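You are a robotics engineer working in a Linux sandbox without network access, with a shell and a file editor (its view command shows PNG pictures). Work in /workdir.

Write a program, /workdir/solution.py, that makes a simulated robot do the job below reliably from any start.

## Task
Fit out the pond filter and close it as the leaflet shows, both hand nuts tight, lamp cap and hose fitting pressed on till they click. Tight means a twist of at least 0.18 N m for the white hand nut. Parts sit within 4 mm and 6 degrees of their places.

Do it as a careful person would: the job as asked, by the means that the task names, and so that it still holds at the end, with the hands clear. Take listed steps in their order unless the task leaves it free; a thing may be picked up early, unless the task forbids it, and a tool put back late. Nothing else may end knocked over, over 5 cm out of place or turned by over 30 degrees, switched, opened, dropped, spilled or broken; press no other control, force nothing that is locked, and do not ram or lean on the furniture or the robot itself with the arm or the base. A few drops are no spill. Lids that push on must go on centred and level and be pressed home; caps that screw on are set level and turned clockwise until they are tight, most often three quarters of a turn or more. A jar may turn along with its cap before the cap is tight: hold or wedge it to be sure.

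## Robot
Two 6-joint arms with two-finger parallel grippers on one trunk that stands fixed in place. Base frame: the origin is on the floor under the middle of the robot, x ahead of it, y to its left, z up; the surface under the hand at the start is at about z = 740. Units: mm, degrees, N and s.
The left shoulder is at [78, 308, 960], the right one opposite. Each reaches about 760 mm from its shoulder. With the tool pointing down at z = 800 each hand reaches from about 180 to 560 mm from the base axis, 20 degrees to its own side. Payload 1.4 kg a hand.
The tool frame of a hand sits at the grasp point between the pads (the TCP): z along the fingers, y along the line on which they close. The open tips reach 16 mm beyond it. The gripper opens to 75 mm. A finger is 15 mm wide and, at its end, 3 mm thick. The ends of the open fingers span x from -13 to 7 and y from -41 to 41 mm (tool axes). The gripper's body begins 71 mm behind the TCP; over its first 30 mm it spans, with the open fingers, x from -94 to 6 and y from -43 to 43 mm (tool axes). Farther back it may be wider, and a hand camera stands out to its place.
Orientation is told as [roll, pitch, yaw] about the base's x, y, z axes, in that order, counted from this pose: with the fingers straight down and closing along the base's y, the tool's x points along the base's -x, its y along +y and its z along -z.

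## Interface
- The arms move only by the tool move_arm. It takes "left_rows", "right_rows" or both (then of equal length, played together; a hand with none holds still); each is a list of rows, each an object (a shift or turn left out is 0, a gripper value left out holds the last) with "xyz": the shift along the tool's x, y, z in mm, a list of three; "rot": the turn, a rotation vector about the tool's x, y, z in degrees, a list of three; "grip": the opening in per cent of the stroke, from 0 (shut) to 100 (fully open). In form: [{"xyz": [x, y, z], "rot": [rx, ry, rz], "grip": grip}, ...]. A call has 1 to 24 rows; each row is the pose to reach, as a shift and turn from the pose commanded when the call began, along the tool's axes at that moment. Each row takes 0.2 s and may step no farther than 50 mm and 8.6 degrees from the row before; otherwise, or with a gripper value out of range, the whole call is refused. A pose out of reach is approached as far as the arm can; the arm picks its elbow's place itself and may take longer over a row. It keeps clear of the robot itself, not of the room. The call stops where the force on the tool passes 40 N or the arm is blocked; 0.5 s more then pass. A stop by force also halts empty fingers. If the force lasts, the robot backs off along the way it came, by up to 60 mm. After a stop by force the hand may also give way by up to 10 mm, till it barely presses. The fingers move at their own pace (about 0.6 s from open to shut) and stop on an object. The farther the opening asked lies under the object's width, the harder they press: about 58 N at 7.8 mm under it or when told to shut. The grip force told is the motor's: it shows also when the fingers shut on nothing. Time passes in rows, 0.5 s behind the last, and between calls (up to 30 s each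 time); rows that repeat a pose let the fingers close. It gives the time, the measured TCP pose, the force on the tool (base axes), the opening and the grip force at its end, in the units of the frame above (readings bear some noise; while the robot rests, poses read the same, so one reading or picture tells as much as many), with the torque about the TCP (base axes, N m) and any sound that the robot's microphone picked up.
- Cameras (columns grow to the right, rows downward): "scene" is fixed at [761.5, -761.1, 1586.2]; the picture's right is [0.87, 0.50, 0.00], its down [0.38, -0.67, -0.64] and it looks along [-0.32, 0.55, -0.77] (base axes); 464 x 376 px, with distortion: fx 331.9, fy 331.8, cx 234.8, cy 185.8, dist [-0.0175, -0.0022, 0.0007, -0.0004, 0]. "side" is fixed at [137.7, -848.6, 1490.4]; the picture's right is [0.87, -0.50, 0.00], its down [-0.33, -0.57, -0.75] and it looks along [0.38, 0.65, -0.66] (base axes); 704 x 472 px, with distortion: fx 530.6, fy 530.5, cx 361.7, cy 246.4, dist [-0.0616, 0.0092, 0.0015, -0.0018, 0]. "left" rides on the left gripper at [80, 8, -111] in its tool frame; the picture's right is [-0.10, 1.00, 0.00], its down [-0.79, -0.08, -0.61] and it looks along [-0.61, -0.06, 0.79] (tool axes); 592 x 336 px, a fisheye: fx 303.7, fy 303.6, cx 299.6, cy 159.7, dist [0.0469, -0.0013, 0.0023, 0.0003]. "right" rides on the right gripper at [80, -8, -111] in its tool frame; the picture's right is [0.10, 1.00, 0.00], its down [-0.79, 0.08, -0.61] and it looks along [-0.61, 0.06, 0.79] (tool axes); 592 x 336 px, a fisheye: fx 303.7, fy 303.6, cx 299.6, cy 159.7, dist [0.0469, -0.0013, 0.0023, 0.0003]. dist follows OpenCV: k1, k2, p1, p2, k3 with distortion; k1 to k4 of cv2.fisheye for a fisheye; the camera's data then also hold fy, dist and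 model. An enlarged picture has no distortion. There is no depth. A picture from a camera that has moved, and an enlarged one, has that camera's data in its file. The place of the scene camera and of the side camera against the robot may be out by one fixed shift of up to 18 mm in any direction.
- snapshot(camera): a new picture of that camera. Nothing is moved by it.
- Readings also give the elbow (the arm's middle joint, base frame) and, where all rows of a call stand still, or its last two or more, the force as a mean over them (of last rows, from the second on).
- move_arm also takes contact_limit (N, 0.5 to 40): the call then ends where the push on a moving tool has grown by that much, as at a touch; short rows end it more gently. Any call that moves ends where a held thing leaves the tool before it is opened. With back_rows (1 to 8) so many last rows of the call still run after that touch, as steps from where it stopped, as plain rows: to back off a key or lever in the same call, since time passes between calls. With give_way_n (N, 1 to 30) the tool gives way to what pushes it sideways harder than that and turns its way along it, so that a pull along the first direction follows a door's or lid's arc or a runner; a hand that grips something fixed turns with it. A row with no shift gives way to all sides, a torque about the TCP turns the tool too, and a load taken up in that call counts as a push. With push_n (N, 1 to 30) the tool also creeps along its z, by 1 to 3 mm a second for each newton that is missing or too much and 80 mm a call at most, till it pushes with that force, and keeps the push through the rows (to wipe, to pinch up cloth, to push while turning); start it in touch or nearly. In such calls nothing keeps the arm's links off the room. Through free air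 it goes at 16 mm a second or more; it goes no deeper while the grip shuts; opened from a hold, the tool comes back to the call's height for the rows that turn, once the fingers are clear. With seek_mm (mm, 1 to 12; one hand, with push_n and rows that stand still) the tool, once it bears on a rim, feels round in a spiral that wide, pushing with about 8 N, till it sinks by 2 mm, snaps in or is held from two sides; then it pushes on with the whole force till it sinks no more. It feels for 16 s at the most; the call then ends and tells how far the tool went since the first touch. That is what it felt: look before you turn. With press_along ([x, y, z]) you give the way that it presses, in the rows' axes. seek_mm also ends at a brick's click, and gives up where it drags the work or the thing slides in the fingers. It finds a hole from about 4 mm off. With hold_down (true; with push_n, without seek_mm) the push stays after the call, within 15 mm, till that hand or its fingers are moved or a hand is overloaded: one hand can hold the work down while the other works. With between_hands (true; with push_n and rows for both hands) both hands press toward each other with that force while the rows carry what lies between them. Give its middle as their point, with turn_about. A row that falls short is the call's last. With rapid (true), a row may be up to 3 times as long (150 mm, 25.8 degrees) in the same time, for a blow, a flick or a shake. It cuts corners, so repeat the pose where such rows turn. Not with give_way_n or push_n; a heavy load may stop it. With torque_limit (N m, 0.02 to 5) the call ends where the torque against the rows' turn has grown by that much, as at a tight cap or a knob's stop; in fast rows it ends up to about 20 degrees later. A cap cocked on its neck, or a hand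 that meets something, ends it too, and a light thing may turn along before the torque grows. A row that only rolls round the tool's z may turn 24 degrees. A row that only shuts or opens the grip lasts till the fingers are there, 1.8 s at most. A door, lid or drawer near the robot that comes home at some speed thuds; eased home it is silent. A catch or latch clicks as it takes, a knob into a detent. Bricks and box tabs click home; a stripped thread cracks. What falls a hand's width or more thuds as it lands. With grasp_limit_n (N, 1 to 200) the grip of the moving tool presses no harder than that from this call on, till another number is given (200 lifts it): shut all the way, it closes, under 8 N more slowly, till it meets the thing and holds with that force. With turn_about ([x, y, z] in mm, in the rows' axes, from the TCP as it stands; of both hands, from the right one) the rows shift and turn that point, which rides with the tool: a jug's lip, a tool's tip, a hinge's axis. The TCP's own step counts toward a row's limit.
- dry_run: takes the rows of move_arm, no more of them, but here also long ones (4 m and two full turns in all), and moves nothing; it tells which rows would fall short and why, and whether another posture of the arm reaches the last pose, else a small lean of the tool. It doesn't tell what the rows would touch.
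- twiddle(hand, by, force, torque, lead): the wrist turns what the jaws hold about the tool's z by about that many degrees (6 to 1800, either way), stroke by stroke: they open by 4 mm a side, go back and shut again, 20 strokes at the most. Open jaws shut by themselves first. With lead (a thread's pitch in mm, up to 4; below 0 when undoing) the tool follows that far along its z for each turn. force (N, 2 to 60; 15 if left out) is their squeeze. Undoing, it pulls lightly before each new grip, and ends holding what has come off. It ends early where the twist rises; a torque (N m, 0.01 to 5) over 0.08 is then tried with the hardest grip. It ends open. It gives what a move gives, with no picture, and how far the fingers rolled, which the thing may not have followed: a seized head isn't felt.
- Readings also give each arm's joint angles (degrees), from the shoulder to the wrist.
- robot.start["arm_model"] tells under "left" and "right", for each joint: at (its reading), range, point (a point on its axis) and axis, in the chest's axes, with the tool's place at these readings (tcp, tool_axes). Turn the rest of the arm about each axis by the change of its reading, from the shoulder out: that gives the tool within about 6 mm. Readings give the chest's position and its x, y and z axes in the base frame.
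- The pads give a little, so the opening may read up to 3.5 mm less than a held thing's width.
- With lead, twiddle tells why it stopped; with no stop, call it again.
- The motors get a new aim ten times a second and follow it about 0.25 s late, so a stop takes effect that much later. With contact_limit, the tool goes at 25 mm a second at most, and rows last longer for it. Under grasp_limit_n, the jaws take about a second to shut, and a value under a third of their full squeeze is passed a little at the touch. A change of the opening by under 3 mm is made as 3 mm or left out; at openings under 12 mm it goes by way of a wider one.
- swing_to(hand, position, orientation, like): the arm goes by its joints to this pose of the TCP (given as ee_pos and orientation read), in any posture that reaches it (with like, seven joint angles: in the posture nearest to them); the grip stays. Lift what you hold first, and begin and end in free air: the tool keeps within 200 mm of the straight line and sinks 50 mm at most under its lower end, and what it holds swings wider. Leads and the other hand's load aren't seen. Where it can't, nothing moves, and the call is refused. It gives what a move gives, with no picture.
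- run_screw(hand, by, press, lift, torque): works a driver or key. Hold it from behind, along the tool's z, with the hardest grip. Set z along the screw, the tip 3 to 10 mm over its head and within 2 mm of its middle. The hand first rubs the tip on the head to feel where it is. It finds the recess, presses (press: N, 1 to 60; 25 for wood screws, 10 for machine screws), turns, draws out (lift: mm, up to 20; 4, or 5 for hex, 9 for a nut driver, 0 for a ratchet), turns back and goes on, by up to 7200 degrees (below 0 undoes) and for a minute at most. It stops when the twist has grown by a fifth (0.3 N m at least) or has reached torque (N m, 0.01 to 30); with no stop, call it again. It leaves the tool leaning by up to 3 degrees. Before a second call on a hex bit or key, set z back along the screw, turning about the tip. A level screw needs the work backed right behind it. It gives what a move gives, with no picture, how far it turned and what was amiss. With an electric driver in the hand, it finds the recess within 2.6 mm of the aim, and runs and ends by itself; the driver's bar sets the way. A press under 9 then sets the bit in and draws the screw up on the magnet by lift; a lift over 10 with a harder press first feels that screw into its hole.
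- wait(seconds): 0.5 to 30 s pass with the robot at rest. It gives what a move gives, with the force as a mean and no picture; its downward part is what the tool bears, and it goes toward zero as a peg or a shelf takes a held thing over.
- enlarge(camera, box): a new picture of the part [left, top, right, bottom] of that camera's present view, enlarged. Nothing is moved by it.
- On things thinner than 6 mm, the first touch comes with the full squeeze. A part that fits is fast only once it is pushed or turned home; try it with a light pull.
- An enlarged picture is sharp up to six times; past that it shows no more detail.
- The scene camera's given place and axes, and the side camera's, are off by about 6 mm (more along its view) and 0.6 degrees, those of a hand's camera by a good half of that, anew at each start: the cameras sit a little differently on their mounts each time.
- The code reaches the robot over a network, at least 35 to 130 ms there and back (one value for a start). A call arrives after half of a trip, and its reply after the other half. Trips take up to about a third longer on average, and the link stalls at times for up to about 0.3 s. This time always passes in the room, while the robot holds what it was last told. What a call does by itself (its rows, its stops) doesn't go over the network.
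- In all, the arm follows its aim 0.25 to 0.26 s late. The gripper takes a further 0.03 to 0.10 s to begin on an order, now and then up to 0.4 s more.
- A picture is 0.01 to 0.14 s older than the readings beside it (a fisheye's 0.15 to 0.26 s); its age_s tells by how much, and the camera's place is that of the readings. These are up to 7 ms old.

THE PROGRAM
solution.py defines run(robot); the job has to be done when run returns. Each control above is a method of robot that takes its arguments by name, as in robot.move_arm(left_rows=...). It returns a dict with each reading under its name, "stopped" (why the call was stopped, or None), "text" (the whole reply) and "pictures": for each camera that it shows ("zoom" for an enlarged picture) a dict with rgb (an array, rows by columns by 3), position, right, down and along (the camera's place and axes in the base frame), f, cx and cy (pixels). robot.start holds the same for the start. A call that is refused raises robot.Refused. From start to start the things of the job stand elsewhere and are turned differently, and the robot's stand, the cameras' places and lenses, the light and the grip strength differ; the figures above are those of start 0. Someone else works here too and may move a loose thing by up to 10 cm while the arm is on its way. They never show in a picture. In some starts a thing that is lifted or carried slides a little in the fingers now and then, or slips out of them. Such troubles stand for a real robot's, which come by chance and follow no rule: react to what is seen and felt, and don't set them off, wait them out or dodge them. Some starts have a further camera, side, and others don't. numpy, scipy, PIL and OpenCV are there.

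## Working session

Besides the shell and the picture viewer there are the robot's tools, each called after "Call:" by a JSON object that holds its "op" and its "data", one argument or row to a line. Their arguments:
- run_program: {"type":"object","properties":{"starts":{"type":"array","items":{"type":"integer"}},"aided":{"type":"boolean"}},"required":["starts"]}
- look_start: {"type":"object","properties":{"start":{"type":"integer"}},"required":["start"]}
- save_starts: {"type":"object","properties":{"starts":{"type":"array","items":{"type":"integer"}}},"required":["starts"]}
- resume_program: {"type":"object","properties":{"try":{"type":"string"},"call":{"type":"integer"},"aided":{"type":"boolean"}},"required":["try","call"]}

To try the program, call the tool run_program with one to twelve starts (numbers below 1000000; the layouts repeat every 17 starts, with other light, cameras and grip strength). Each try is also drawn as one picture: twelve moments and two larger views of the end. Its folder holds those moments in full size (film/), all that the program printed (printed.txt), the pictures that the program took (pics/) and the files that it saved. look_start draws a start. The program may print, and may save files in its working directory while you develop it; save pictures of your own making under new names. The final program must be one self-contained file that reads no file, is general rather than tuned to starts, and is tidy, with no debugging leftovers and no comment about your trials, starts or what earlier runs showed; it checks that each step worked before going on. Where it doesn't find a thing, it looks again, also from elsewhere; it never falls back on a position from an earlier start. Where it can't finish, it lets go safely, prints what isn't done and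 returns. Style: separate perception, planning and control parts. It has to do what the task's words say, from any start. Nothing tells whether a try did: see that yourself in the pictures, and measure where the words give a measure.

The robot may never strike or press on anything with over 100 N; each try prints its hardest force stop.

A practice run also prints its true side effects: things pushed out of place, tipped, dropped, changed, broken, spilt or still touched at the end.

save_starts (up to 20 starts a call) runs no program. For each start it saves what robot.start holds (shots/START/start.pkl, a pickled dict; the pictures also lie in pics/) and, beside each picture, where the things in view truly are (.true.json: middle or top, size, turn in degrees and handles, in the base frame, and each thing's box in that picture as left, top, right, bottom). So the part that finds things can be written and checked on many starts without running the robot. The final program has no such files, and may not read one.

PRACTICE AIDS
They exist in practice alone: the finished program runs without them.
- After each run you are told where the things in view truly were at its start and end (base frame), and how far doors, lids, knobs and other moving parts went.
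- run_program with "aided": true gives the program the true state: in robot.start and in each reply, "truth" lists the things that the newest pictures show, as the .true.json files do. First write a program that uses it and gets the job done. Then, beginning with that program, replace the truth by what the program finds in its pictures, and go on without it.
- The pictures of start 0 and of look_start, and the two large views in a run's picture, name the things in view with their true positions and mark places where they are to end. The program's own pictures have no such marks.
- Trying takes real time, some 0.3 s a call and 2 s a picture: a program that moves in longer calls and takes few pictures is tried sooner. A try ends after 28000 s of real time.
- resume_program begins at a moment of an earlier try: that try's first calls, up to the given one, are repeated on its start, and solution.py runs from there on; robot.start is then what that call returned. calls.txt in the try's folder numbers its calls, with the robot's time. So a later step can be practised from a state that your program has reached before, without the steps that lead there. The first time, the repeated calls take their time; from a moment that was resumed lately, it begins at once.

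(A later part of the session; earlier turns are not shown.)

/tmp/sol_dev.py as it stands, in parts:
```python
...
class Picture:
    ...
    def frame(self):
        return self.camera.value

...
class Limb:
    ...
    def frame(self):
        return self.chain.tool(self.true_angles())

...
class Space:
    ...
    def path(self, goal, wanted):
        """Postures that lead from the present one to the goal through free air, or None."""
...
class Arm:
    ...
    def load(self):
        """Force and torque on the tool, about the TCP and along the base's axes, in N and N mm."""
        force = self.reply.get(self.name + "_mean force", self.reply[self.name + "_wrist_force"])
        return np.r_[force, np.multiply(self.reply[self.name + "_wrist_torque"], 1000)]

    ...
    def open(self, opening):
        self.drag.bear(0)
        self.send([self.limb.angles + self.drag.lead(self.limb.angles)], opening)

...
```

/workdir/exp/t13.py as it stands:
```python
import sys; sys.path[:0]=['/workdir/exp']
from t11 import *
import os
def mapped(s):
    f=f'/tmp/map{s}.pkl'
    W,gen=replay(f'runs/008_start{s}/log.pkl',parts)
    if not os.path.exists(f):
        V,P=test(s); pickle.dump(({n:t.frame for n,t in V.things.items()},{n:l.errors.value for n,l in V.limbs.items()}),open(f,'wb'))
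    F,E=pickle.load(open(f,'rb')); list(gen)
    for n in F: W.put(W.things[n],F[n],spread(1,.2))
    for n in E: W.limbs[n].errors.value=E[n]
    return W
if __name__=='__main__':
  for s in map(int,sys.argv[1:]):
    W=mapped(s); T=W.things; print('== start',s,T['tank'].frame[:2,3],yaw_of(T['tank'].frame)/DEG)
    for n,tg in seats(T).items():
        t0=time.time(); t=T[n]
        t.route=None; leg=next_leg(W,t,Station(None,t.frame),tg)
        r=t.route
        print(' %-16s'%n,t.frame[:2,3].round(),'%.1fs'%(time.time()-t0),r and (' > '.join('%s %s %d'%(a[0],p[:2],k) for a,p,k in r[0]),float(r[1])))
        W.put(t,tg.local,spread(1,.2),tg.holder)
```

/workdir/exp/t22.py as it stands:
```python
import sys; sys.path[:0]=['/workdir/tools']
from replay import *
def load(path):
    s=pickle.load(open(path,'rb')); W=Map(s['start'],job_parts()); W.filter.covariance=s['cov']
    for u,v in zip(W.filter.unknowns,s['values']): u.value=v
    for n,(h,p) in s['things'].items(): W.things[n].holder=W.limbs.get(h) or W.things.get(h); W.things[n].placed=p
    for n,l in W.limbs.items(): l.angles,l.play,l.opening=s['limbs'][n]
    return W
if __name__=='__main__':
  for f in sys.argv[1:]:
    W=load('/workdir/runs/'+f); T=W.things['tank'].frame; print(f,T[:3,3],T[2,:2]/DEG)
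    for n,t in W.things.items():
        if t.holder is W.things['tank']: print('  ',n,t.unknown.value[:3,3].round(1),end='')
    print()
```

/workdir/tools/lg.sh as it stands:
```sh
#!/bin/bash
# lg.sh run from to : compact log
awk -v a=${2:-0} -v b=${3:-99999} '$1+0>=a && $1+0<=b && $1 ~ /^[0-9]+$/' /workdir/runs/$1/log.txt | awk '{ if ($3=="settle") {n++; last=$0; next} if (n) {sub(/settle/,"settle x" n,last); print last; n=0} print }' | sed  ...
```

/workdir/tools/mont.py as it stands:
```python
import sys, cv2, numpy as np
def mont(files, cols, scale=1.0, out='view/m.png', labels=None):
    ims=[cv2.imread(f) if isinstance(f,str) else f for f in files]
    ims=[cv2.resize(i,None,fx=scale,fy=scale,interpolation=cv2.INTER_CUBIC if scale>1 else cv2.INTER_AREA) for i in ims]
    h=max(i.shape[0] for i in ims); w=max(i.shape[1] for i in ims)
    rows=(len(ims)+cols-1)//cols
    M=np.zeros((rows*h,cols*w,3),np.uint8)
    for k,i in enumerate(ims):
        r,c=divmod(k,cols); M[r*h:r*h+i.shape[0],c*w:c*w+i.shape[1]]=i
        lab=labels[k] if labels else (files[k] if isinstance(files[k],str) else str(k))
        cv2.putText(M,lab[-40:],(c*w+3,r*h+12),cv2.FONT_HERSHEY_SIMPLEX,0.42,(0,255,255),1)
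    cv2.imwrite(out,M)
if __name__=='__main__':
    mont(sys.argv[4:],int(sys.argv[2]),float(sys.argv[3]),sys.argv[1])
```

View /workdir/runs/031_start29/pics/000_side.png

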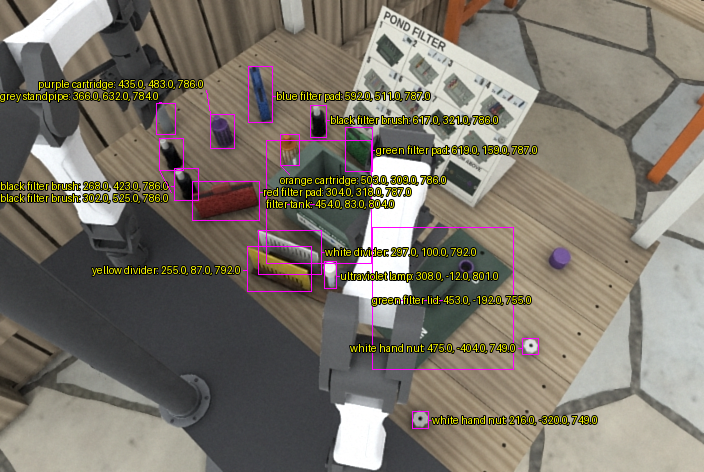

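```bash
cd /workdir && python - <<'EOF'
import glob,json
for s in range(17):
    fs=glob.glob(f'/workdir/shots/{s}/**/*.true.json',recursive=True)
    D={}
    for f in fs:
        for t in json.load(open(f))['things']: D[t['name']]=t
    k=[n for n in D if 'hose' in n]; tk=[n for n in D if 'tank' in n]
    print(s,[(D[n]['centre'],D[n]['yaw'],D[n]['tilt']) for n in k], [ (D[n].get('centre')[:2],D[n].get('yaw')) for n in tk], [D[n]['centre'][:2] for n in D if 'lid' in n])
EOF
```

```text
0 [] [([516.0, -55.0], -108.0)] [[432.0, -351.0]]
1 [] [([472.0, -8.0], -80.0)] [[479.0, -291.0]]
2 [] [([533.0, 47.0], 79.0)] [[446.0, -220.0]]
3 [] [([421.0, 44.0], -99.0)] [[410.0, -222.0]]
4 [] [([458.0, 36.0], -86.0)] [[460.0, -222.0]]
5 [] [([420.0, 50.0], -90.0)] [[410.0, -222.0]]
6 [] [([481.0, -54.0], -91.0)] [[438.0, -326.0]]
7 [] [([409.0, 46.0], -87.0)] [[410.0, -272.0]]
8 [] [([523.0, 46.0], 93.0)] [[401.0, -300.0]]
9 [] [([494.0, 55.0], -100.0)] [[405.0, -214.0]]
10 [] [([410.0, -86.0], -91.0)] [[435.0, -363.0]]
11 [] [([402.0, 72.0], -93.0)] [[388.0, -199.0]]
12 [] [([454.0, 83.0], -88.0)] [[453.0, -192.0]]
13 [] [([487.0, -30.0], -87.0)] [[442.0, -310.0]]
14 [] [([399.0, 6.0], -89.0)] [[363.0, -308.0]]
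15 [] [([414.0, -80.0], -91.0)] [[331.0, -366.0]]
16 [] [([466.0, -63.0], -93.0)] [[433.0, -324.0]]
```

```bash
cd /workdir && python - <<'EOF'
import glob,json
names=set()
for s in range(17):
    fs=glob.glob(f'/workdir/shots/{s}/**/*.true.json',recursive=True)
    D={}
    for f in fs:
        for t in json.load(open(f))['things']: D[t['name']]=t
    names|=set(D)
    k=[n for n in D if 'fitting' in n or 'tail' in n]
    print(s,[(n,D[n]['centre'],D[n]['yaw'],D[n]['tilt']) for n in k])
print(names)
EOF
cat > exp/t32.py <<'EOF'
import sys,glob; sys.path[:0]=['/workdir/exp']
from t22 import *
np.set_printoptions(precision=2,suppress=True,linewidth=200)
for d in sorted(glob.glob('/workdir/runs/0[12]*_start*')+glob.glob('/workdir/runs/030_start*')):
    fs=sorted(glob.glob(d+'/state_*.pkl'),key=lambda f:int(f.split('_')[-1][:-4]))
    if not fs: continue
    try: W=load(fs[0])
    except Exception as e: continue
    t=W.things['hose fitting']; s=int(d.split('start')[-1])
    print(d.split('/')[-1],s%17,fs[0].split('_')[-1],t.placed,t.frame[:3,3].round(),t.frame[:3,2].round(2), W.things['tank'].frame[:2,3].round())
EOF
python exp/t32.py | sort -k2,2n | awk '{print}' | cut -c1-130 | tail -60
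```

```text
0 []
1 []
2 []
3 []
4 []
5 []
6 []
7 []
8 []
9 []
10 []
11 []
12 []
13 []
14 []
15 []
16 []
{'orange cartridge', 'green filter pad', 'yellow divider', 'grey standpipe', 'filter tank', 'black filter brush', 'red filter pad', 'white hand nut', 'purple cartridge', 'blue filter pad', 'ultraviolet lamp', 'white divider', 'green filter lid'}
012_start0 0 24.pkl True [ 348. -193.  760.] [-0.81  0.55 -0.19] [520. -62.]
013_start0 0 24.pkl True [ 349. -193.  760.] [-0.81  0.55 -0.2 ] [521. -63.]
014_start0 0 24.pkl True [ 349. -194.  760.] [-0.81  0.55 -0.2 ] [521. -64.]
016_start0 0 24.pkl True [ 349. -191.  760.] [-0.82  0.55 -0.19] [520. -59.]
029_start17 0 24.pkl True [ 348. -193.  760.] [-0.81  0.55 -0.21] [520. -62.]
015_start1 1 24.pkl True [ 335. -177.  760.] [-0.97 -0.13 -0.19] [475. -22.]
029_start18 1 24.pkl True [ 338. -175.  760.] [-0.97 -0.15 -0.21] [476. -19.]
029_start19 2 24.pkl True [358. -98. 761.] [ 0.78  0.59 -0.22] [533.  33.]
029_start20 3 24.pkl True [251. -80. 740.] [0. 0. 1.] [424.  39.]
029_start21 4 24.pkl True [647. -66. 760.] [-0.94 -0.27 -0.21] [466.  26.]
012_start5 5 24.pkl True [ 228. -383.  760.] [ 0.39  0.9  -0.2 ] [420.  46.]
013_start5 5 24.pkl True [ 212. -378.  760.] [ 0.41  0.89 -0.2 ] [412.  40.]
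014_start5 5 24.pkl True [ 214. -378.  760.] [ 0.4   0.89 -0.2 ] [413.  40.]
016_start5 5 24.pkl True [ 214. -377.  760.] [ 0.41  0.89 -0.2 ] [412.  42.]
017_start5 5 601.pkl True [ 214. -377.  760.] [ 0.4   0.89 -0.2 ] [411.  43.]
018_start5 5 597.pkl True [ 214. -377.  760.] [ 0.4   0.89 -0.2 ] [411.  43.]
019_start5 5 652.pkl True [ 208. -377.  760.] [ 0.39  0.9  -0.21] [411.  43.]
020_start5 5 625.pkl True [ 214. -377.  760.] [ 0.4   0.89 -0.2 ] [411.  43.]
021_start5 5 670.pkl True [ 214. -377.  760.] [ 0.4   0.89 -0.2 ] [410.  43.]
022_start5 5 676.pkl True [ 214. -377.  760.] [ 0.4   0.89 -0.2 ] [410.  43.]
023_start5 5 778.pkl True [ 214. -377.  760.] [ 0.4   0.89 -0.2 ] [410.  43.]
024_start5 5 680.pkl True [ 214. -377.  760.] [ 0.4   0.89 -0.2 ] [411.  43.]
025_start5 5 788.pkl True [ 214. -377.  760.] [ 0.4   0.89 -0.2 ] [411.  42.]
026_start5 5 834.pkl True [ 214. -377.  760.] [ 0.4   0.89 -0.2 ] [411.  42.]
027_start5 5 597.pkl True [ 214. -377.  760.] [ 0.4   0.89 -0.2 ] [411.  43.]
028_start5 5 1043.pkl True [ 214. -377.  760.] [ 0.4   0.89 -0.2 ] [409.  42.]
029_start22 5 24.pkl True [ 214. -377.  760.] [ 0.4   0.89 -0.21] [412.  42.]
030_start23 6 24.pkl True [ 308. -186.  740.] [-0.  0.  1.] [491. -57.]
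030_start24 7 24.pkl True [ 248. -120.  761.] [-0.97  0.07 -0.21] [410.  41.]
015_start8 8 24.pkl False [0. 0. 0.] [0. 0. 1.] [ 414. -255.]
030_start25 8 24.pkl True [ 341. -151.  761.] [-0.98 -0.03 -0.21] [514.  39.]
030_start26 9 24.pkl True [337. -53. 760.] [-0.01 -0.98 -0.21] [493.  67.]
030_start27 10 24.pkl True [ 264. -196.  760.] [-0.89  0.4  -0.21] [406. -99.]
030_start28 11 24.pkl True [ 232. -389.  760.] [-0.32  0.92 -0.21] [399.  62.]
030_start29 12 46.pkl True [612.   4. 760.] [-0.65  0.73 -0.21] [453.  79.]
030_start30 13 24.pkl True [ 275. -193.  761.] [ 0.89  0.41 -0.21] [484. -35.]
030_start31 14 24.pkl True [ 223. -142.  760.] [ 0.87  0.45 -0.21] [392.  11.]
```

```bash
cd /workdir && tools/lg.sh 030_start27 1092 1126 170; cat exp/t24.py
```

```text
1092 2077 track l tank sup 1.00 mer 1.00 n 98 [ 0.1 -0.1 0. ] [-0. -0. 0.]
1092 2077 track l lid sup 0.86 mer 0.86 n 384 [ 0.3 0. -0.1] [ 0. -0. -0.]
1092 2077 track l lamp sup 1.00 mer 1.00 n 49 [ 0.5 -0.8 0.2] [-1.1 -1. -0. ]
1092 2077 left lamp [0.9 0.3 2.5] [ 0.8 -1.3 0. ] sd [0.8 0.6 0.4] [0.3 0.3 1.3] grip 
1092 2077 == BEGIN hose fitting cpu 123
1092 2077 leg ([('right', ([283., 110., 761.]), 3), ('left', ([375., -35., 853.]), 67), ('right', ([411., -4., 848.]), 7)], (29.1)) 0.0
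1097 2098 track r hose fitting sup 0.08 mer 0.02 n 385 [ 0.2 1.6 -0.3] [0.1 0.1 0.2]
1097 2098 trouble the hose fitting is not where it was
1102 2112 review [] [] [(0.67), (0.31), (0.24), (0.24), (0.25), (0.24)] [[ 0.2 -0.6 -0.7 243.2]
1102 2112 leg ([('right', ([ 232., -183., 760.]), 3), ('right', ([ 436., -219., 852.]), 67), ('right', ([412., -4., 848.]), 7)], (27.1)) -20.0
1105 2131 track r hose fitting sup 0.77 mer 0.77 n 226 [-0.2 3.8 1.8] [ 0.7 -0.2 0.1]
1107 2133 track r hose fitting sup 0.80 mer 0.80 n 238 [-0.3 -0.6 0.2] [-0. -0. -0.1]
1107 2133 settle x1 [-0.6 -0. 0.1 0. 0.2 -0.1]
1109 2137 track r hose fitting sup 0.79 mer 0.79 n 254 [-0.1 -0.6 -0.2] [-0.2 -0.2 -0.1]
1113 2143 settle x5 [ 0.5 -0.6 -0.6 0. 0. 0.2]
1114 2145 shut 31.2 34
1118 2157 track r hose fitting sup 0.20 mer 0.20 n 231 [-1.6 -0.2 1.2] [ 0.1 0.6 -0. ]
1118 2157 inspect hose fitting [-42.9 -0.2 -9.5] [ 0.1 -0.1 0.1] sd [1.2 1.6 1.9] [0.8 1.1 0.8] grip [-1. 0. 1. 0. 0.1 0. ]
1118 2157 trouble the hose fitting can't be seen in the hand
1119 2158 leg ([('right', ([ 275., -577., 760.]), 3), ('right', ([ 436., -219., 853.]), 67), ('right', ([412., -4., 848.]), 7)], (26.6)) 0.0
1121 2166 track r hose fitting sup 0.21 mer 0.21 n 230 [-2.2 -0.4 1.2] [-0. 1.1 -0. ]
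1121 2166 inspect hose fitting [-42.5 1.7 -10.2] [-0.2 -0.2 -0.1] sd [1.8 1.9 1.7] [0.8 1. 0.8] grip [-0. -0. -0. 0. -0. 0.]
1121 2166 trouble the hose fitting can't be seen in the hand
1122 2167 leg ([('right', ([ 394., -454., 760.]), 3), ('right', ([ 439., -153., 853.]), 67), ('right', ([412., -4., 848.]), 7)], (31.9)) 0.0
1124 2174 track r hose fitting sup 0.17 mer 0.17 n 238 [-1.7 -0.1 1. ] [-0. -0. -0.]
1124 2174 inspect hose fitting [-43.4 -0.3 -8.5] [ 0.1 -0.1 -0.2] sd [1.6 1.6 2.1] [0.8 1.1 0.8] grip [ 0. 0. -0. -0. 0. 0.]
1124 2174 trouble the hose fitting can't be seen in the hand
1125 2176 leg ([('right', ([ 243., -609., 760.]), 3), ('right', ([ 439., -153., 853.]), 75), ('right', ([412., -4., 848.]), 7)], (29.6)) 0.0
import sys; sys.path[:0]=['/workdir/exp']
from t13 import *
for s in map(int,sys.argv[1:]):
    W=mapped(s); T=W.things; S=seats(T); th=T['hose fitting']; F=th.frame.copy()
    for n in list(S)[:15]: W.put(T[n],S[n].local,spread(1,.2),S[n].holder)
    print('== start',s,T['tank'].frame[:2,3].round(),round(yaw_of(T['tank'].frame)/DEG),F[:2,3].round())
    for yaw in (0,90,180,270):
        W.put(th,upright(np.r_[F[:2,3],TABLE_Z],yaw*DEG+.3)@th.shape.rests[1],spread(1,.2))
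        t0=time.time(); th.route=None; leg=next_leg(W,th,Station(None,th.frame),S['hose fitting']); r=th.route
        print('  ',yaw,'%.1fs'%(time.time()-t0),leg and round(leg.swivel/DEG),r and (' > '.join('%s %s %d'%(a[0],p,k) for a,p,k in r[0]),float(r[1])))
```

```bash
cd /workdir && cat src/f_map.py
```

```text
# ======================================================================================
# Perception: the map
# ======================================================================================

MODEL_NOISE = spread(0.15, 0.05)


class Thing:
    """One thing of the job. Its pose is kept relative to its holder: a limb, a thing or none."""

    def __init__(self, name, part, kalman):
        self.name, self.part, self.shape = name, part, part.shape
        self.unknown = kalman.add(np.eye(4), np.zeros((6, 6)))
        self.holder, self.placed, self.width, self.seen_at = None, False, 0.0, -np.inf

    @property
    def known(self):
        return self.placed and (self.holder.known if isinstance(self.holder, Thing) else True)

    def rides_on(self, other):
        return self.holder is other or (isinstance(self.holder, Thing) and self.holder.rides_on(other))

    def estimate(self):
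        return self.holder.estimate() @ self.unknown.estimate() if self.holder else self.unknown.estimate()

    @property
    def frame(self):
        return self.holder.frame @ self.unknown.value if self.holder else self.unknown.value


def in_fingers(thing, lengths, angles):
    """Covariance of a held thing, from standard deviations at the pads, along the tool's axes."""
    to_thing = adjoint(inverse(thing.unknown.value) @ pose(PAD_MIDDLE))
    return to_thing @ spread(lengths, angles) @ to_thing.T


class Map:
    """All that is known about the things, the arms and the latest pictures."""

    def __init__(self, start, parts):
        self.filter = Filter()
        self.limbs = {name: Limb(name, start, self.filter) for name in ("left", "right")}
        self.things = {name: Thing(name, part, self.filter) for name, part in parts.items()}
        self.cameras = collections.deque(self.filter.add(np.eye(4), np.zeros((6, 6))) for _ in range(14))
        self.picture_count = 0

    def other(self, limb):
        return next(other for other in self.limbs.values() if other is not limb)

    def picture(self, limb, data):
        """Takes in a picture that the limb has just taken. It can be used until fourteen more have come."""
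        picture = Picture(data)
        self.cameras.rotate()
        self.picture_count += 1
        picture.camera, picture.limb = self.cameras[0], limb
        self.filter.assign(picture.camera, limb.estimate() @ limb.mount.estimate())
        picture.hand = limb.bodies()[0][0]
        picture.robot = [(TRUNK, np.eye(4))] + self.other(limb).bodies()
        picture.balance(self.bodies(picture))
        return picture

    def bodies(self, picture, without=None, riders=True):
        result = [(thing.shape, thing.frame) for thing in self.things.values()
                  if thing.known and thing is not without and (riders or not thing.rides_on(without))]
        if not self.things["table"].known:
            result.append((BARE_TABLE, np.eye(4)))
        result.append((picture.hand, picture.frame @ inverse(picture.limb.mount.value)))
        return result + picture.robot

    def whole(self, thing):
        """The shape of a thing together with all that rides on it."""
        shape = thing.shape
        for rider in self.things.values():
            if rider.placed and rider.rides_on(thing):
                shape = shape.joined(rider.shape, inverse(thing.frame) @ rider.frame)
        return shape

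    def put(self, thing, frame, covariance, holder=None):
        self.filter.assign(thing.unknown, Estimate(frame))
        self.filter.loosen(thing.unknown.span, covariance)
        thing.holder, thing.placed = holder, True

    def hand_over(self, thing, holder, covariance):
        estimate = holder.estimate().inverse() @ thing.estimate() if holder else thing.estimate()
        self.filter.assign(thing.unknown, estimate)
        self.filter.loosen(thing.unknown.span, covariance)
        thing.holder = holder

    def clamp(self, thing, limb, tool):
        """Gives a thing to a hand whose fingers have shut on it: they centre it and square it up."""
        free = np.array([1, 0, 1, 0, 1, 0])
        held = limb.estimate().inverse() @ thing.estimate() @ Estimate(tool)
        held = Estimate(nudged(np.eye(4), step_between(np.eye(4), held.frame) * free), held.slopes * free[:, None])
        self.filter.assign(thing.unknown, held @ Estimate(inverse(tool)))
        thing.holder = limb
        self.filter.loosen(thing.unknown.span, in_fingers(thing, (0.8, 0.4, 0.8), (0.7, 1.0, 0.7)))

    def take_in(self, thing, estimate, fit):
        thing.seen_at = self.picture_count
        self.filter.update(estimate, fit.information, fit.gradient, MODEL_NOISE)

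    def pin(self, estimate, frame, covariance):
        """Takes in that an estimate lies near a frame, as a touch tells."""
        gradient = np.linalg.solve(self.filter.doubt(estimate) + covariance, step_between(estimate.frame, frame))
        self.filter.update(estimate, np.linalg.inv(covariance), gradient, np.zeros((6, 6)))

    def observe(self, picture, thing, shape=None, least=0.55):
        """Fits a thing in a picture and, if the edges bear the fit out, corrects the map by it."""
        estimate = picture.camera.estimate().inverse() @ thing.estimate()
        others = self.bodies(picture, thing, riders=shape is None or shape is thing.shape)
        fit = Fit(picture, shape or thing.shape, thing.frame, self.filter.doubt(estimate) + MODEL_NOISE, others)
        if fit.support > least:
            self.take_in(thing, estimate, fit)
        return fit

    def track(self, picture, thing, usual, unusual, alert=0.85, least=0.55):
        """Observes a thing that has moved by the usual covariance or, if that fits badly, by the unusual one.

        Tells whether it was found; None if too little of it shows.
        """
        estimate = picture.camera.estimate().inverse() @ thing.estimate()
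        others, prior = self.bodies(picture, thing), self.filter.doubt(estimate) + MODEL_NOISE
        if agreement(picture, thing.shape, thing.frame, others)[1] < 500:
            return None

        def attempt(moved):
            fit = Fit(picture, thing.shape, thing.frame, prior + moved, others)
            return fit.support * min(1, agreement(picture, thing.shape, fit.frame, others)[0] / 0.6), fit, moved

        best = attempt(usual)
        if best[1].count == 0:
            return None
        if best[0] < alert and unusual is not None:
            other = attempt(unusual)
            best = other if other[0] > max(best[0] + 0.06 + 12 / (other[1].count + 1), 0.65) else best
        merit, fit, moved = best
        note("track", picture, thing, fit, merit, moved is unusual)
        if merit > least:
            self.filter.loosen(thing.unknown.span, moved)
            self.take_in(thing, estimate, fit)
        return bool(merit > least)

    def observe_in(self, pictures, thing, shape=None):
        """Observes a thing in several pictures, beginning with the one that shows most of it."""
        areas = [agreement(picture, thing.shape, thing.frame, self.bodies(picture, thing))[1] for picture in pictures]
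        return [self.observe(pictures[k], thing, shape) for k in np.argsort(areas)[::-1][:6] if areas[k] > 150]

    def observe_fingers(self, picture):
        """Finds out how the camera sits on its hand."""
        estimate = picture.limb.mount.estimate().inverse()
        fit = Fit(picture, picture.hand, picture.frame @ estimate.frame, self.filter.doubt(estimate) + MODEL_NOISE, [])
        if fit.support > 0.85:
            self.filter.update(estimate, fit.information / 4, fit.gradient, MODEL_NOISE)
        return fit.support > 0.85
```

```bash
cd /workdir && ls runs/030_start27/ov | sed -n '/109[3-9]\|11[0-2]/p' | tr '\n' ' '; python tools/mont.py view/m.png 4 0.6 runs/030_start27/ov/{1097,1100,1102,1105,1107,1109,1118,1121}.jpg
```

```text
0110.jpg 0111.jpg 1096.jpg 1097.jpg 1099.jpg 1102.jpg 1104.jpg 1105.jpg 1107.jpg 1109.jpg 1118.jpg 1121.jpg 1124.jpg 1128.jpg [ WARN:0@0.010] global loadsave.cpp:275 findDecoder imread_('runs/030_start27/ov/1100.jpg'): can't open/read file: check file path/integrity
Traceback (most recent call last):
  File "/workdir/tools/mont.py", line 14, in <module>
    mont(sys.argv[4:],int(sys.argv[2]),float(sys.argv[3]),sys.argv[1])
    ~~~~^^^^^^^^^^^^^^^^^^^^^^^^^^^^^^^^^^^^^^^^^^^^^^^^^^^^^^^^^^^^^^
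  File "/workdir/tools/mont.py", line 4, in mont
    ims=[cv2.resize(i,None,fx=scale,fy=scale,interpolation=cv2.INTER_CUBIC if scale>1 else cv2.INTER_AREA) for i in ims]
         ~~~~~~~~~~^^^^^^^^^^^^^^^^^^^^^^^^^^^^^^^^^^^^^^^^^^^^^^^^^^^^^^^^^^^^^^^^^^^^^^^^^^^^^^^^^^^^^^^
cv2.error: OpenCV(4.12.0) /io/opencv/modules/imgproc/src/resize.cpp:4208: error: (-215:Assertion failed) !ssize.empty() in function 'resize'
```

View /workdir/view/m.png

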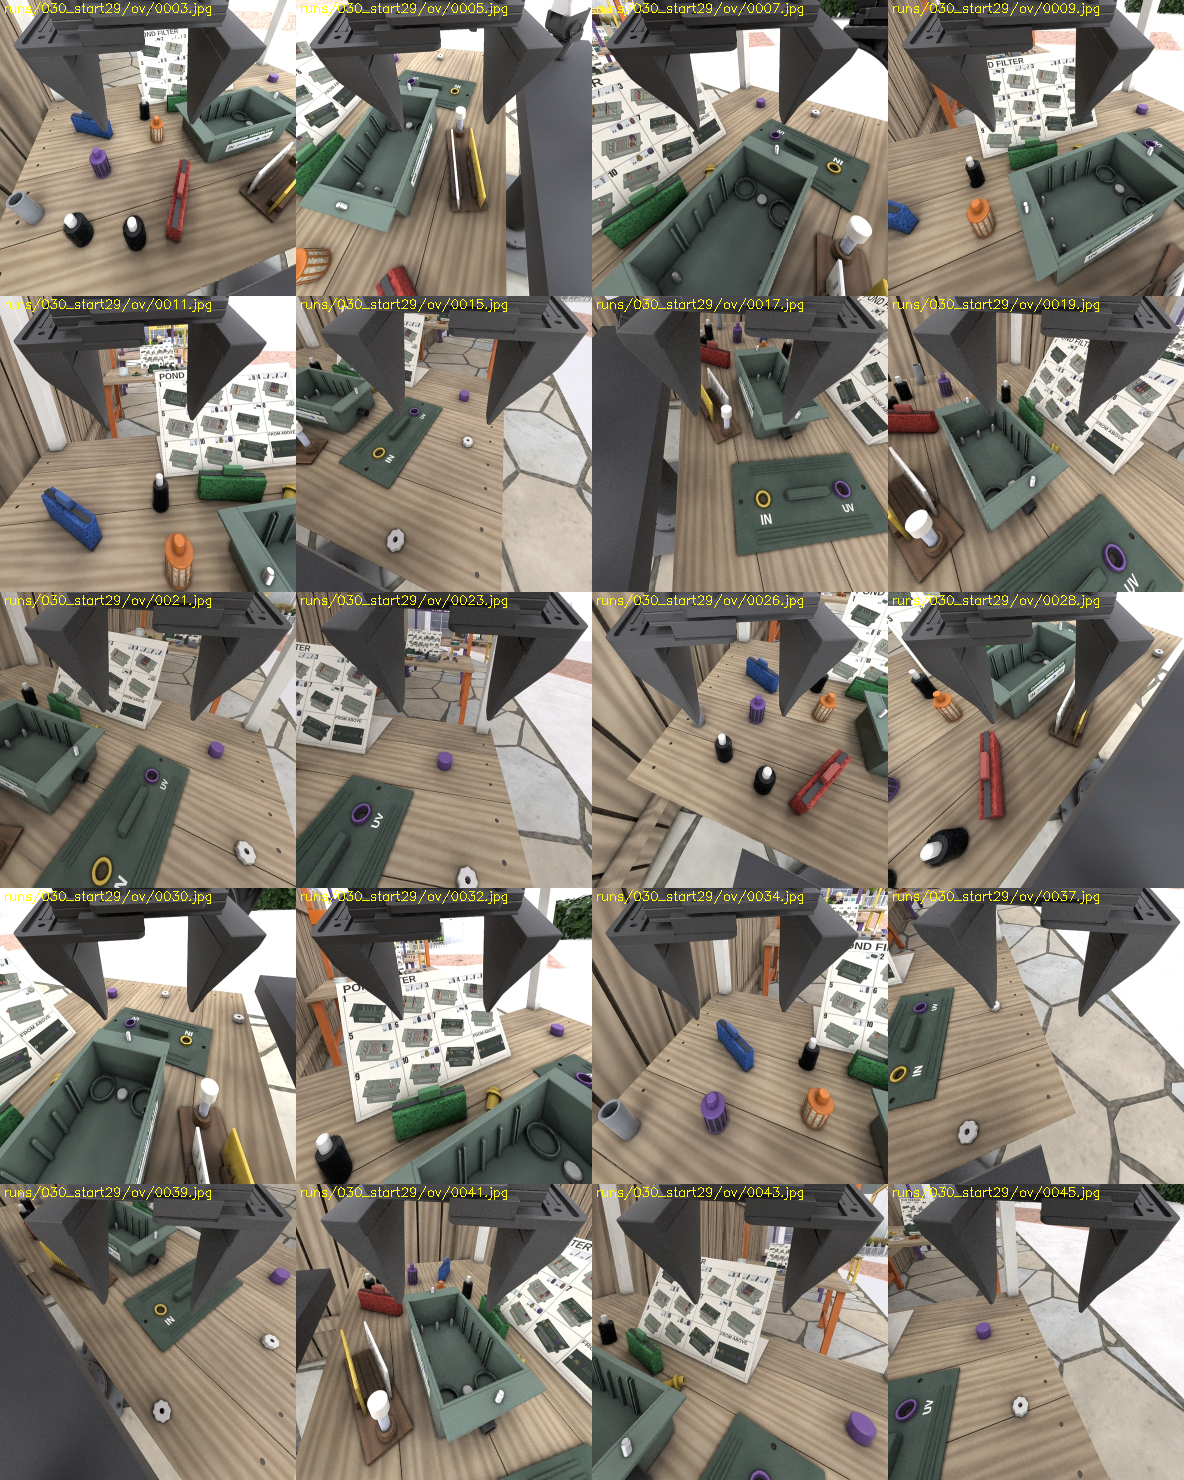

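```bash
cd /workdir && python tools/mont.py view/m.png 4 0.6 runs/030_start27/ov/{1097,1099,1102,1105,1107,1109,1118,1121}.jpg
```

```text
(no output)
```

View /workdir/view/m.png

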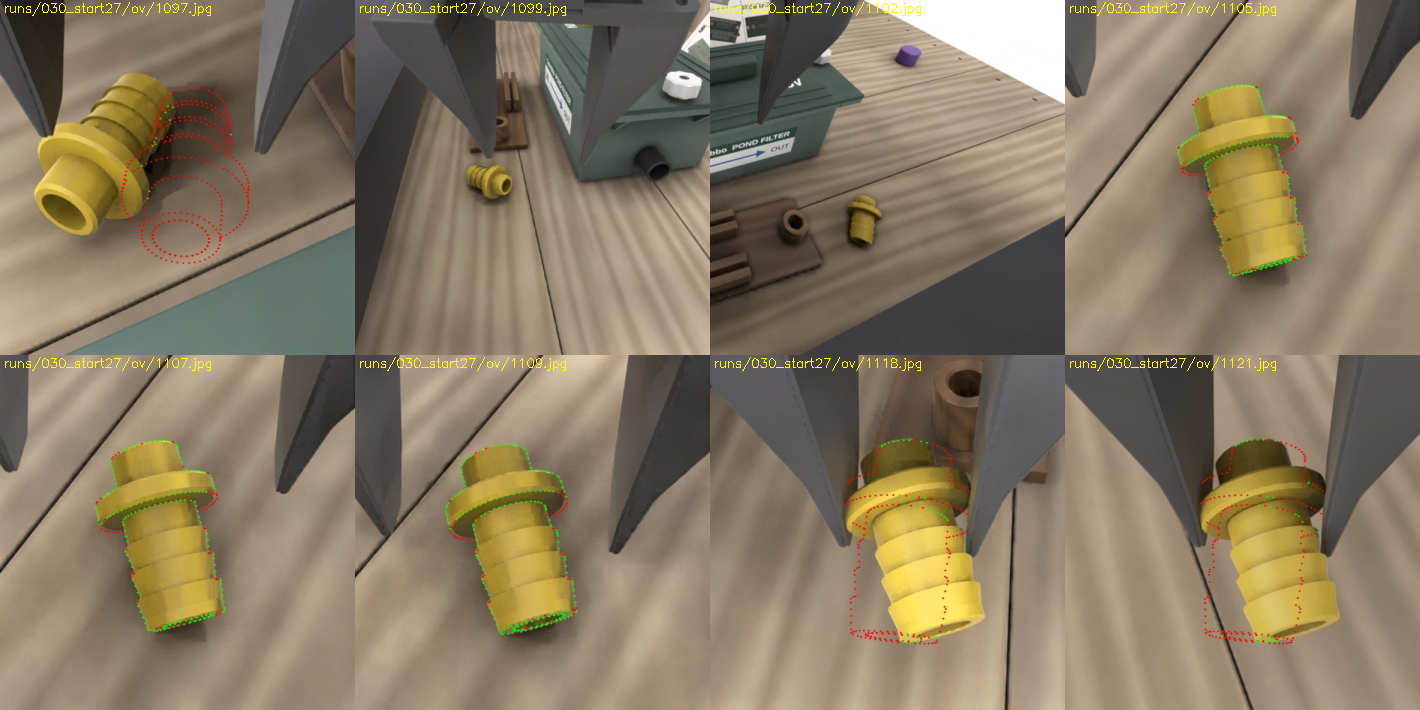

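```bash
cd /workdir && cp -r src backups/src_c8a && cat src/i_arm.py src/k_screwing.py && cat tools/ed.py tools/build.sh tools/replay.py | head -60
```

```text
# ======================================================================================
# Control: one arm
# ======================================================================================

HOVER = 6.0
STIFFNESS = np.array([80, 80, 80, 10, 10, 10]) * 1000.0


class Trouble(Exception):
    """A step has not worked."""


class Moved(Trouble):
    """A thing is not where the map has it."""

    def __init__(self, thing):
        super().__init__(f"the {thing.name} is not where it was")
        self.thing = thing


class Drag:
    """Learns how far each joint trails its command: backward, forward, with gravity's load, and with a payload."""

    def __init__(self, chain):
        self.chain = chain
        self.values = np.r_[np.r_[-0.5, -0.25, -0.8, -1.15, -1.15, -0.9, 0.5, -0.2, 0.5, 1.1, 1.15, 0.9] * DEG,
                            np.r_[0, 1.2, 0.5, 1.1, 1.1, 0] * DEG, 0]
        self.covariance = np.diag(np.r_[[0.2 * DEG] * 12, [0.15 * DEG] * 3, [0.5 * DEG] * 3, 0] ** 2)

    def terms(self, angles, ways):
        load = abs(self.chain.levers(angles, HAND_WEIGHT_AT)) / 300
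        return np.c_[np.diag(1 - ways) / 2, np.diag(1 + ways) / 2, np.diag(ways * load),
                     self.chain.levers(angles, PAD_MIDDLE) / STIFFNESS]

    def lead(self, angles, ways=np.zeros(6)):
        return self.terms(angles, ways) @ self.values

    def bear(self, weight):
        self.values[-1], self.covariance[-1], self.covariance[:, -1] = weight, 0, 0
        self.covariance[-1, -1] = (0.4 * weight) ** 2

    def learn(self, angles, ways, misses):
        self.covariance[:12, :12] += np.diag(np.r_[ways < 0, ways > 0] * (0.06 * DEG) ** 2)
        terms = self.terms(angles, ways)[ways != 0]
        gain = np.linalg.solve(terms @ self.covariance @ terms.T + np.eye(len(terms)) * (0.2 * DEG) ** 2,
                               terms @ self.covariance).T
        self.values += gain @ np.clip(misses[ways != 0], -0.7 * DEG, 0.7 * DEG)
        self.covariance -= gain @ terms @ self.covariance


class Arm:
    """Drives an arm joint by joint, with commands that lead by as much as friction holds back."""

    DEAD_BAND = 0.035 * DEG
    SCATTER = np.array([1.3, 1.1, 1.9, 0.9, 0.5, 0.2])

    def __init__(self, robot, world, limb):
        self.robot, self.world, self.limb, self.chain, self.name = robot, world, limb, limb.chain, limb.name
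        self.drag = Drag(limb.chain)
        self.command, self.command_is_exact = limb.angles, False
        self.reply, self.clicked = None, False

    def wake(self):
        """Makes the commanded pose a known one, if it isn't. The hand must touch nothing."""
        if self.command_is_exact:
            return
        tool = self.chain.tool(self.limb.angles)
        angles = Rotation.from_matrix(tool[:3, :3] @ FINGERS_DOWN).as_euler("xyz", degrees=True)
        with contextlib.suppress(self.robot.Refused):
            reply = self.robot.swing_to(hand=self.name, position=tool[:3, 3].tolist(), orientation=angles.tolist(),
                                        like=self.limb.readings)
            self.command, self.command_is_exact = self.limb.angles, True
            self.take(reply)
        note("wake", self.command_is_exact, (self.limb.angles - self.command) / DEG)

    def take(self, reply):
        self.reply = reply
        self.clicked |= any(sound in reply["text"] for sound in ("snap", "click"))
        for limb in self.world.limbs.values():
            limb.read(reply)
        if reply["stopped"]:
            self.command, self.command_is_exact = self.limb.angles, False
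            raise Trouble(reply["stopped"])

    def load(self):
        """Force and torque on the tool, about the TCP and along the base's axes, in N and N mm."""
        force = self.reply.get(self.name + "_mean force", self.reply[self.name + "_wrist_force"])
        return np.r_[force, np.multiply(self.reply[self.name + "_wrist_torque"], 1000)]

    def slopes(self, point=np.zeros(3)):
        """How each joint's turn moves a point of the tool, along the base's axes."""
        turn = np.kron(np.eye(2), self.limb.frame[:3, :3])
        return turn @ adjoint(pose(-point)) @ self.chain.jacobian(self.limb.true_angles())

    def yielding(self, load, point=np.zeros(3)):
        """How far the joints give way to a load on a point of the tool."""
        return self.slopes(point).T @ load / STIFFNESS

    def row_count(self, start, end, length, angle):
        step = step_between(self.chain.tool(start), self.chain.tool(end))
        return max(np.linalg.norm(step[:3]) / length, np.linalg.norm(step[3:]) / angle, abs(end - start).max() / angle)

    def send(self, commands, grip=None, **options):
        """Plays the postures as rows."""
        postures = []
        for start, end in zip([self.command] + commands, commands):
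            postures += list(np.linspace(start, end, int(self.row_count(start, end, 45, 8 * DEG)) + 2)[1:])
        for first in range(0, len(postures), 24):
            origin, rows = self.chain.tool(self.command), []
            for self.command in postures[first:first + 24]:
                step = step_between(origin, self.chain.tool(self.command))
                rows.append({"xyz": step[:3].tolist(), "rot": (step[3:] / DEG).tolist()})
                if grip is not None:
                    rows[-1]["grip"] = float(np.clip(grip / STROKE * 100, 0, 100))
            self.take(self.robot.move_arm(**{self.name + "_rows": rows}, **options))

    def follow(self, path, speed=1.0, grip=None, free=True, **options):
        """Moves through true postures and comes to rest. Free moves teach it the joints' friction."""
        offset = self.limb.angles - self.limb.readings_for(self.limb.true_angles())
        points = np.array([self.limb.angles] + [self.limb.readings_for(angles) + offset for angles in path])
        marks = np.cumsum([0] + [self.row_count(a, b, 36 * speed, 6.5 * DEG * speed) + 1e-6
                                 for a, b in zip(points, points[1:])])
        shares = np.linspace(0, 1, int(1.25 * marks[-1]) + 2)[1:]
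        shares = shares - 0.25 * np.sin(2 * np.pi * shares) / (2 * np.pi) + 0.3 * shares ** 3 * (1 - shares)
        rows = np.column_stack([np.interp(shares * marks[-1], marks, column) for column in points.T])
        ways, turned_at, commands = np.zeros(6), points[0].copy(), []
        for row in rows:
            moving = abs(row - turned_at) > self.DEAD_BAND
            ways[moving], turned_at[moving] = np.sign(row - turned_at)[moving], row[moving]
            commands.append(row + self.drag.lead(row, ways))
        if len(rows) > 3:
            self.limb.move_to(rows[-4])
        self.send(commands + [commands[-1]] * 3 + [rows[-1] + self.drag.lead(rows[-1])], grip, **options)
        if free:
            self.drag.learn(rows[-1], ways, rows[-1] - self.limb.angles)

    def slide(self, tool, speed=0.5, free=True, slack=4.0):
        """Moves straight to a true tool pose, or to within the slack of it."""
        start = self.limb.frame
        step = step_between(start, tool)
        count = int(max(np.linalg.norm(step[:3]) / 12, np.linalg.norm(step[3:]) / (4 * DEG))) + 1
        path = self.chain.solve(np.array([blend(start, tool, (k + 1) / count) for k in range(count)]))
        path = self.limb.within_limits(path)
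        if np.linalg.norm((self.chain.tool(path[-1]) - tool)[:3, 3]) > slack:
            raise Trouble("the arm does not reach that far")
        self.follow(path, speed, free=free)

    def rise(self, height):
        self.slide(shifted(self.limb.frame, height * Z), 0.45, free=False, slack=height)

    def settle(self, goal, point, tolerances, axes=np.eye(3), hover=0.0, tries=8):
        """Turns the fewest and steadiest joints until a point of the tool is near enough to where the goal has it.

        With hover, it aims at that height on the arc along which the shoulder alone brings the point to the goal.
        Gives what is still missing, in tolerances.
        """
        subsets = sorted(map(np.array, itertools.product((False, True), repeat=6)), key=self.SCATTER.__matmul__)[1:]
        for left in range(tries, -1, -1):
            slopes, here = self.slopes(point), self.limb.frame @ pose(point)
            miss = np.kron(np.eye(2), here[:3, :3]) @ step_between(here, goal @ pose(point))
            shear = np.eye(6)
            if hover:
                arc = slopes[:, 1] / slopes[2, 1]
                shear[:2, 2], miss = -arc[:2], miss + hover * arc
            weights = np.kron(np.eye(2), axes.T) @ shear / np.asarray(tolerances)[:, None]
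            note("settle", (weights @ miss).round(1))
            if abs(weights @ miss).max() < 1 or not left:
                return abs(weights @ miss).max()
            for joints in subsets:
                rows = weights @ slopes * joints
                change = np.linalg.solve(rows.T @ rows + np.eye(6) * 40, rows.T @ weights @ miss)
                if abs(weights @ (miss - slopes @ change)).max() < 0.75:
                    break
            self.follow([self.limb.within_limits(self.limb.true_angles() + change)], 0.4)

    def drop(self, depth, point):
        """Lowers a point of the tool by the shoulder alone, which leaves the other joints where friction holds them."""
        self.follow([self.limb.true_angles() - np.eye(6)[1] * depth / self.slopes(point)[2, 1]], 0.15, free=False)

    def press(self, force, point, for_click=False):
        """Presses straight down with a point of the tool, harder step by step, and eases off again."""
        for share in np.linspace(0, 1, int(force / (4 if for_click else 9)) + 2)[1:]:
            if for_click and (self.clicked or self.load()[2] > 34):
                break
            give = self.yielding(np.r_[-Z * force * share, 0, 0, 0], point)
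            command = self.limb.angles + give + self.drag.lead(self.limb.angles, np.clip(give / DEG, -1, 1))
            self.send(list(np.linspace(self.command, command, 4)[1:]) + [command] * 2)
            note("press", force * share, self.load().round(1), self.limb.frame[:3, 3])
        self.relax()
        self.limb.shake()

    def twist(self, axis, wanted, most):
        """Turns clockwise about a vertical axis, in small steps. Tells whether the twist has reached what is wanted."""
        start, readings = self.limb.frame, self.limb.angles - self.limb.true_angles()
        rates = np.linalg.solve(self.slopes(apply(inverse(start), axis)), np.r_[0, 0, 0, -Z])
        lead = self.drag.lead(self.limb.angles, np.clip(25 * rates, -1, 1))
        for angle in np.arange(1.5 * DEG, most, 1.5 * DEG):
            command = self.chain.solve(upright(axis, -angle) @ pose(-axis) @ start) + readings + lead
            self.send([(self.command + command) / 2] + [command] * 3)
            load = self.load()
            felt = load[5] + np.cross(self.limb.frame[:3, 3] - axis, load[:3])[2]
            note("twist", angle / DEG, (yaw_of(start) - yaw_of(self.limb.frame)) / DEG, felt)
            if felt > wanted:
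                break
        self.relax()
        return felt > wanted

    def relax(self):
        self.send(list(np.linspace(self.command, self.limb.angles + self.drag.lead(self.limb.angles), 3)[1:]))

    def open(self, opening):
        self.drag.bear(0)
        self.send([self.limb.angles + self.drag.lead(self.limb.angles)], opening)

    def shut(self, squeeze):
        self.send([self.command], 0, grasp_limit_n=squeeze)


class Screwing(Transfer):
    """One hand turns a nut that sits on its stud, stroke by stroke, until it is tight."""

    PITCH, STIFF, TIGHT = 1.25, 0.35, 450.0

    def __init__(self, rig, thing, leg, reach):
        super().__init__(rig, thing, leg)
        self.reach, self.stance = reach, inverse(self.station.frame) @ leg.tool
        self.grip = inverse(thing.frame) @ self.tool(0)
        self.twin, self.gripped_at = np.eye(4), 0.0

    def tool(self, yaw, sink=0.0):
        """The pose in which the hand holds the nut, turned clockwise by yaw from the middle of its swing."""
        return self.station.frame @ upright((0, 0, self.height - sink), -yaw) @ self.stance

    @property
    def yaw(self):
        return -yaw_of(inverse(self.station.frame) @ self.limb.frame @ inverse(self.stance))

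    def swing(self, end, speed, sink=0.0, **options):
        yaws = np.linspace(self.yaw, end, int(abs(end - self.yaw) / (5 * DEG)) + 2)[1:]
        tools = np.array([self.tool(yaw, sink) for yaw in yaws])
        self.arm.follow(self.limb.within_limits(self.posture(tools)), speed, free=False, **options)

    def grip_at(self, yaw):
        """Opens the fingers, swings to yaw and takes the nut anew."""
        thing = self.thing
        self.arm.open(self.opening)
        self.arm.wake()
        self.swing(yaw, 1.0)
        picture = self.shoot(self.limb)
        self.measure_holder(picture, True)
        if not self.world.track(picture, thing, spread((0.1, 0.1, 0.2), (0.1, 0.1, 3)), spread((0.5, 0.5, 2), (1, 1, 12))):
            self.find_again()
        self.centre_on(self.tool(yaw), 4 * DEG)
        self.close(HARDEST_GRIP)
        self.gripped_at = self.yaw

    def count_turn(self):
        turn = self.yaw - self.gripped_at
        self.thing.unknown.value = self.thing.unknown.value @ upright(-Z * self.PITCH * turn / (2 * np.pi), -turn)
        self.gripped_at += turn
        note("turned", turn / DEG, self.height)

    def stroke(self, end):
        """Turns the nut, and tells whether it became stiff on the way."""
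        try:
            self.swing(end, 0.6, 1.5, torque_limit=self.STIFF)
        except Trouble as trouble:
            if "torque" not in str(trouble):
                raise
            return True
        finally:
            self.count_turn()
        return False

    def run(self):
        self.approach(24, self.posture(np.array([self.tool(share * self.reach) for share in (-1, -0.5, 0.5, 1)])))
        turned = 0.0
        while turned < 10 * 2 * np.pi:
            reach = self.reach if self.height > 4.2 else min(self.reach, 30 * DEG)
            turned += 2 * reach
            self.grip_at(-reach)
            if not self.stroke(reach):
                continue
            self.grip_at(-8 * DEG)
            tight = self.arm.twist(self.station.frame[:3, 3], self.TIGHT, 26 * DEG)
            self.count_turn()
            if tight and self.height < 6:
                self.let_go()
                return self.check()
            if tight:
                self.stroke(-self.reach)
        raise Trouble(f"the {self.thing.name} does not get tight")
def sub(path, old, new, count=1):
    path = path if "/" in path else "/workdir/src/" + path
    s = open(path).read(); assert old in s, (path, old); open(path, "w").write(s.replace(old, new, count))
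def between(path, start, end, new):
    """replaces from the start marker up to (not including) the end marker (None: to the end of the file)"""
    path = path if "/" in path else "/workdir/src/" + path
    s = open(path).read(); a = s.index(start); b = s.index(end, a + 1) if end else len(s)
    open(path, "w").write(s[:a] + new + s[b:])
#!/bin/bash
cd /workdir; cat src/*.py "$@" > solution.py; python3 -m py_compile solution.py
import sys; sys.path[:0]=['/workdir/tools']
import dev
from dev import *
def loadall(path):
    L=[]; f=open(path,'rb')
    while True:
        try: L.append(pickle.load(f))
        except (EOFError,pickle.UnpicklingError): return L
def events(run):
    """yields (call, method, args, kwargs, map); the caller runs them with execute()"""
    run='/workdir/runs/'+run; E=loadall(run+'/events.pkl'); s=E[0]; W=Map(s['start'],job_parts()); W.filter.covariance=s['cov']
    for u,v in zip(W.filter.unknowns,s['values']): u.value=v
    for n,(h,p) in s['things'].items(): W.things[n].holder=W.limbs.get(h) or W.things.get(h); W.things[n].placed=p
    for n,l in W.limbs.items(): l.angles,l.play,l.opening=s['limbs'][n]
    files=sorted(glob.glob(run+'/pics/*_zoom.png'),key=lambda f:int(f.split('/')[-1].split('_')[0])); n=sum(e[1]=='picture' for e in E[1:]); files=iter(files[len(files)-n:]); P={}
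    def dec(x):
        if isinstance(x,tuple) and x and isinstance(x[0],str) and x[0][0]=='@':
            return W if x[0]=='@map' else {'@limb':W.limbs,'@thing':W.things,'@picture':P}[x[0]][x[1]]
        if isinstance(x,(tuple,list)): return type(x)(dec(v) for v in x)
        return x
    for call,m,a,k in E[1:]:
        a=dec(a)
        if m=='picture':
            p=W.picture(a[1],dict(a[2],rgb=cv2.imread(next(files))[:,:,::-1].copy())); p.number=call; P[call]=p
            for old in sorted(P)[:-14]: del P[old]
            yield call,m,(p,),{},W
        elif m in('read','move_to','shake'): getattr(a[0],m)(*a[1:],**k)
        else: yield call,m,a[1:],{x:dec(y) for x,y in k.items()},W
def views(run,want,least=0.0):
    """replays a run and collects the views of things whose name holds `want`"""
    out=[]; last={}
    def note(kind,*a):
        if kind=='track': last['fit']=a[2]
    dev.note=note
    for call,m,a,k,W in events(run):
        if m=='picture': continue
        last.clear(); getattr(W,m)(*a,**k)
        if m=='track' and want in a[1].name and 'fit' in last and last['fit'].support>least:
            p=copy.copy(a[0]); others=W.bodies(a[0],a[1]); p.camera=Unknown(p.frame.copy(),None)
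            out.append(dict(pic=p,frame=a[1].frame.copy(),others=others,name=a[1].name,call=call,run=run,support=last['fit'].support))
    return out
if __name__=='__main__':
    def note(kind,*a):
        if kind=='track':
            p,thing,f,merit,which=a; s=step_between(thing.frame,f.frame)
            print(p.number,p.limb.name[0],thing.name,'sup %.2f mer %.2f n %d'%(f.support,merit,f.count),'WIDE'*which,s[:3].round(1),(s[3:]/DEG).round(1))
    dev.note=note
    for call,m,a,k,W in events(sys.argv[1]):
        if m!='picture': getattr(W,m)(*a,**k)
```

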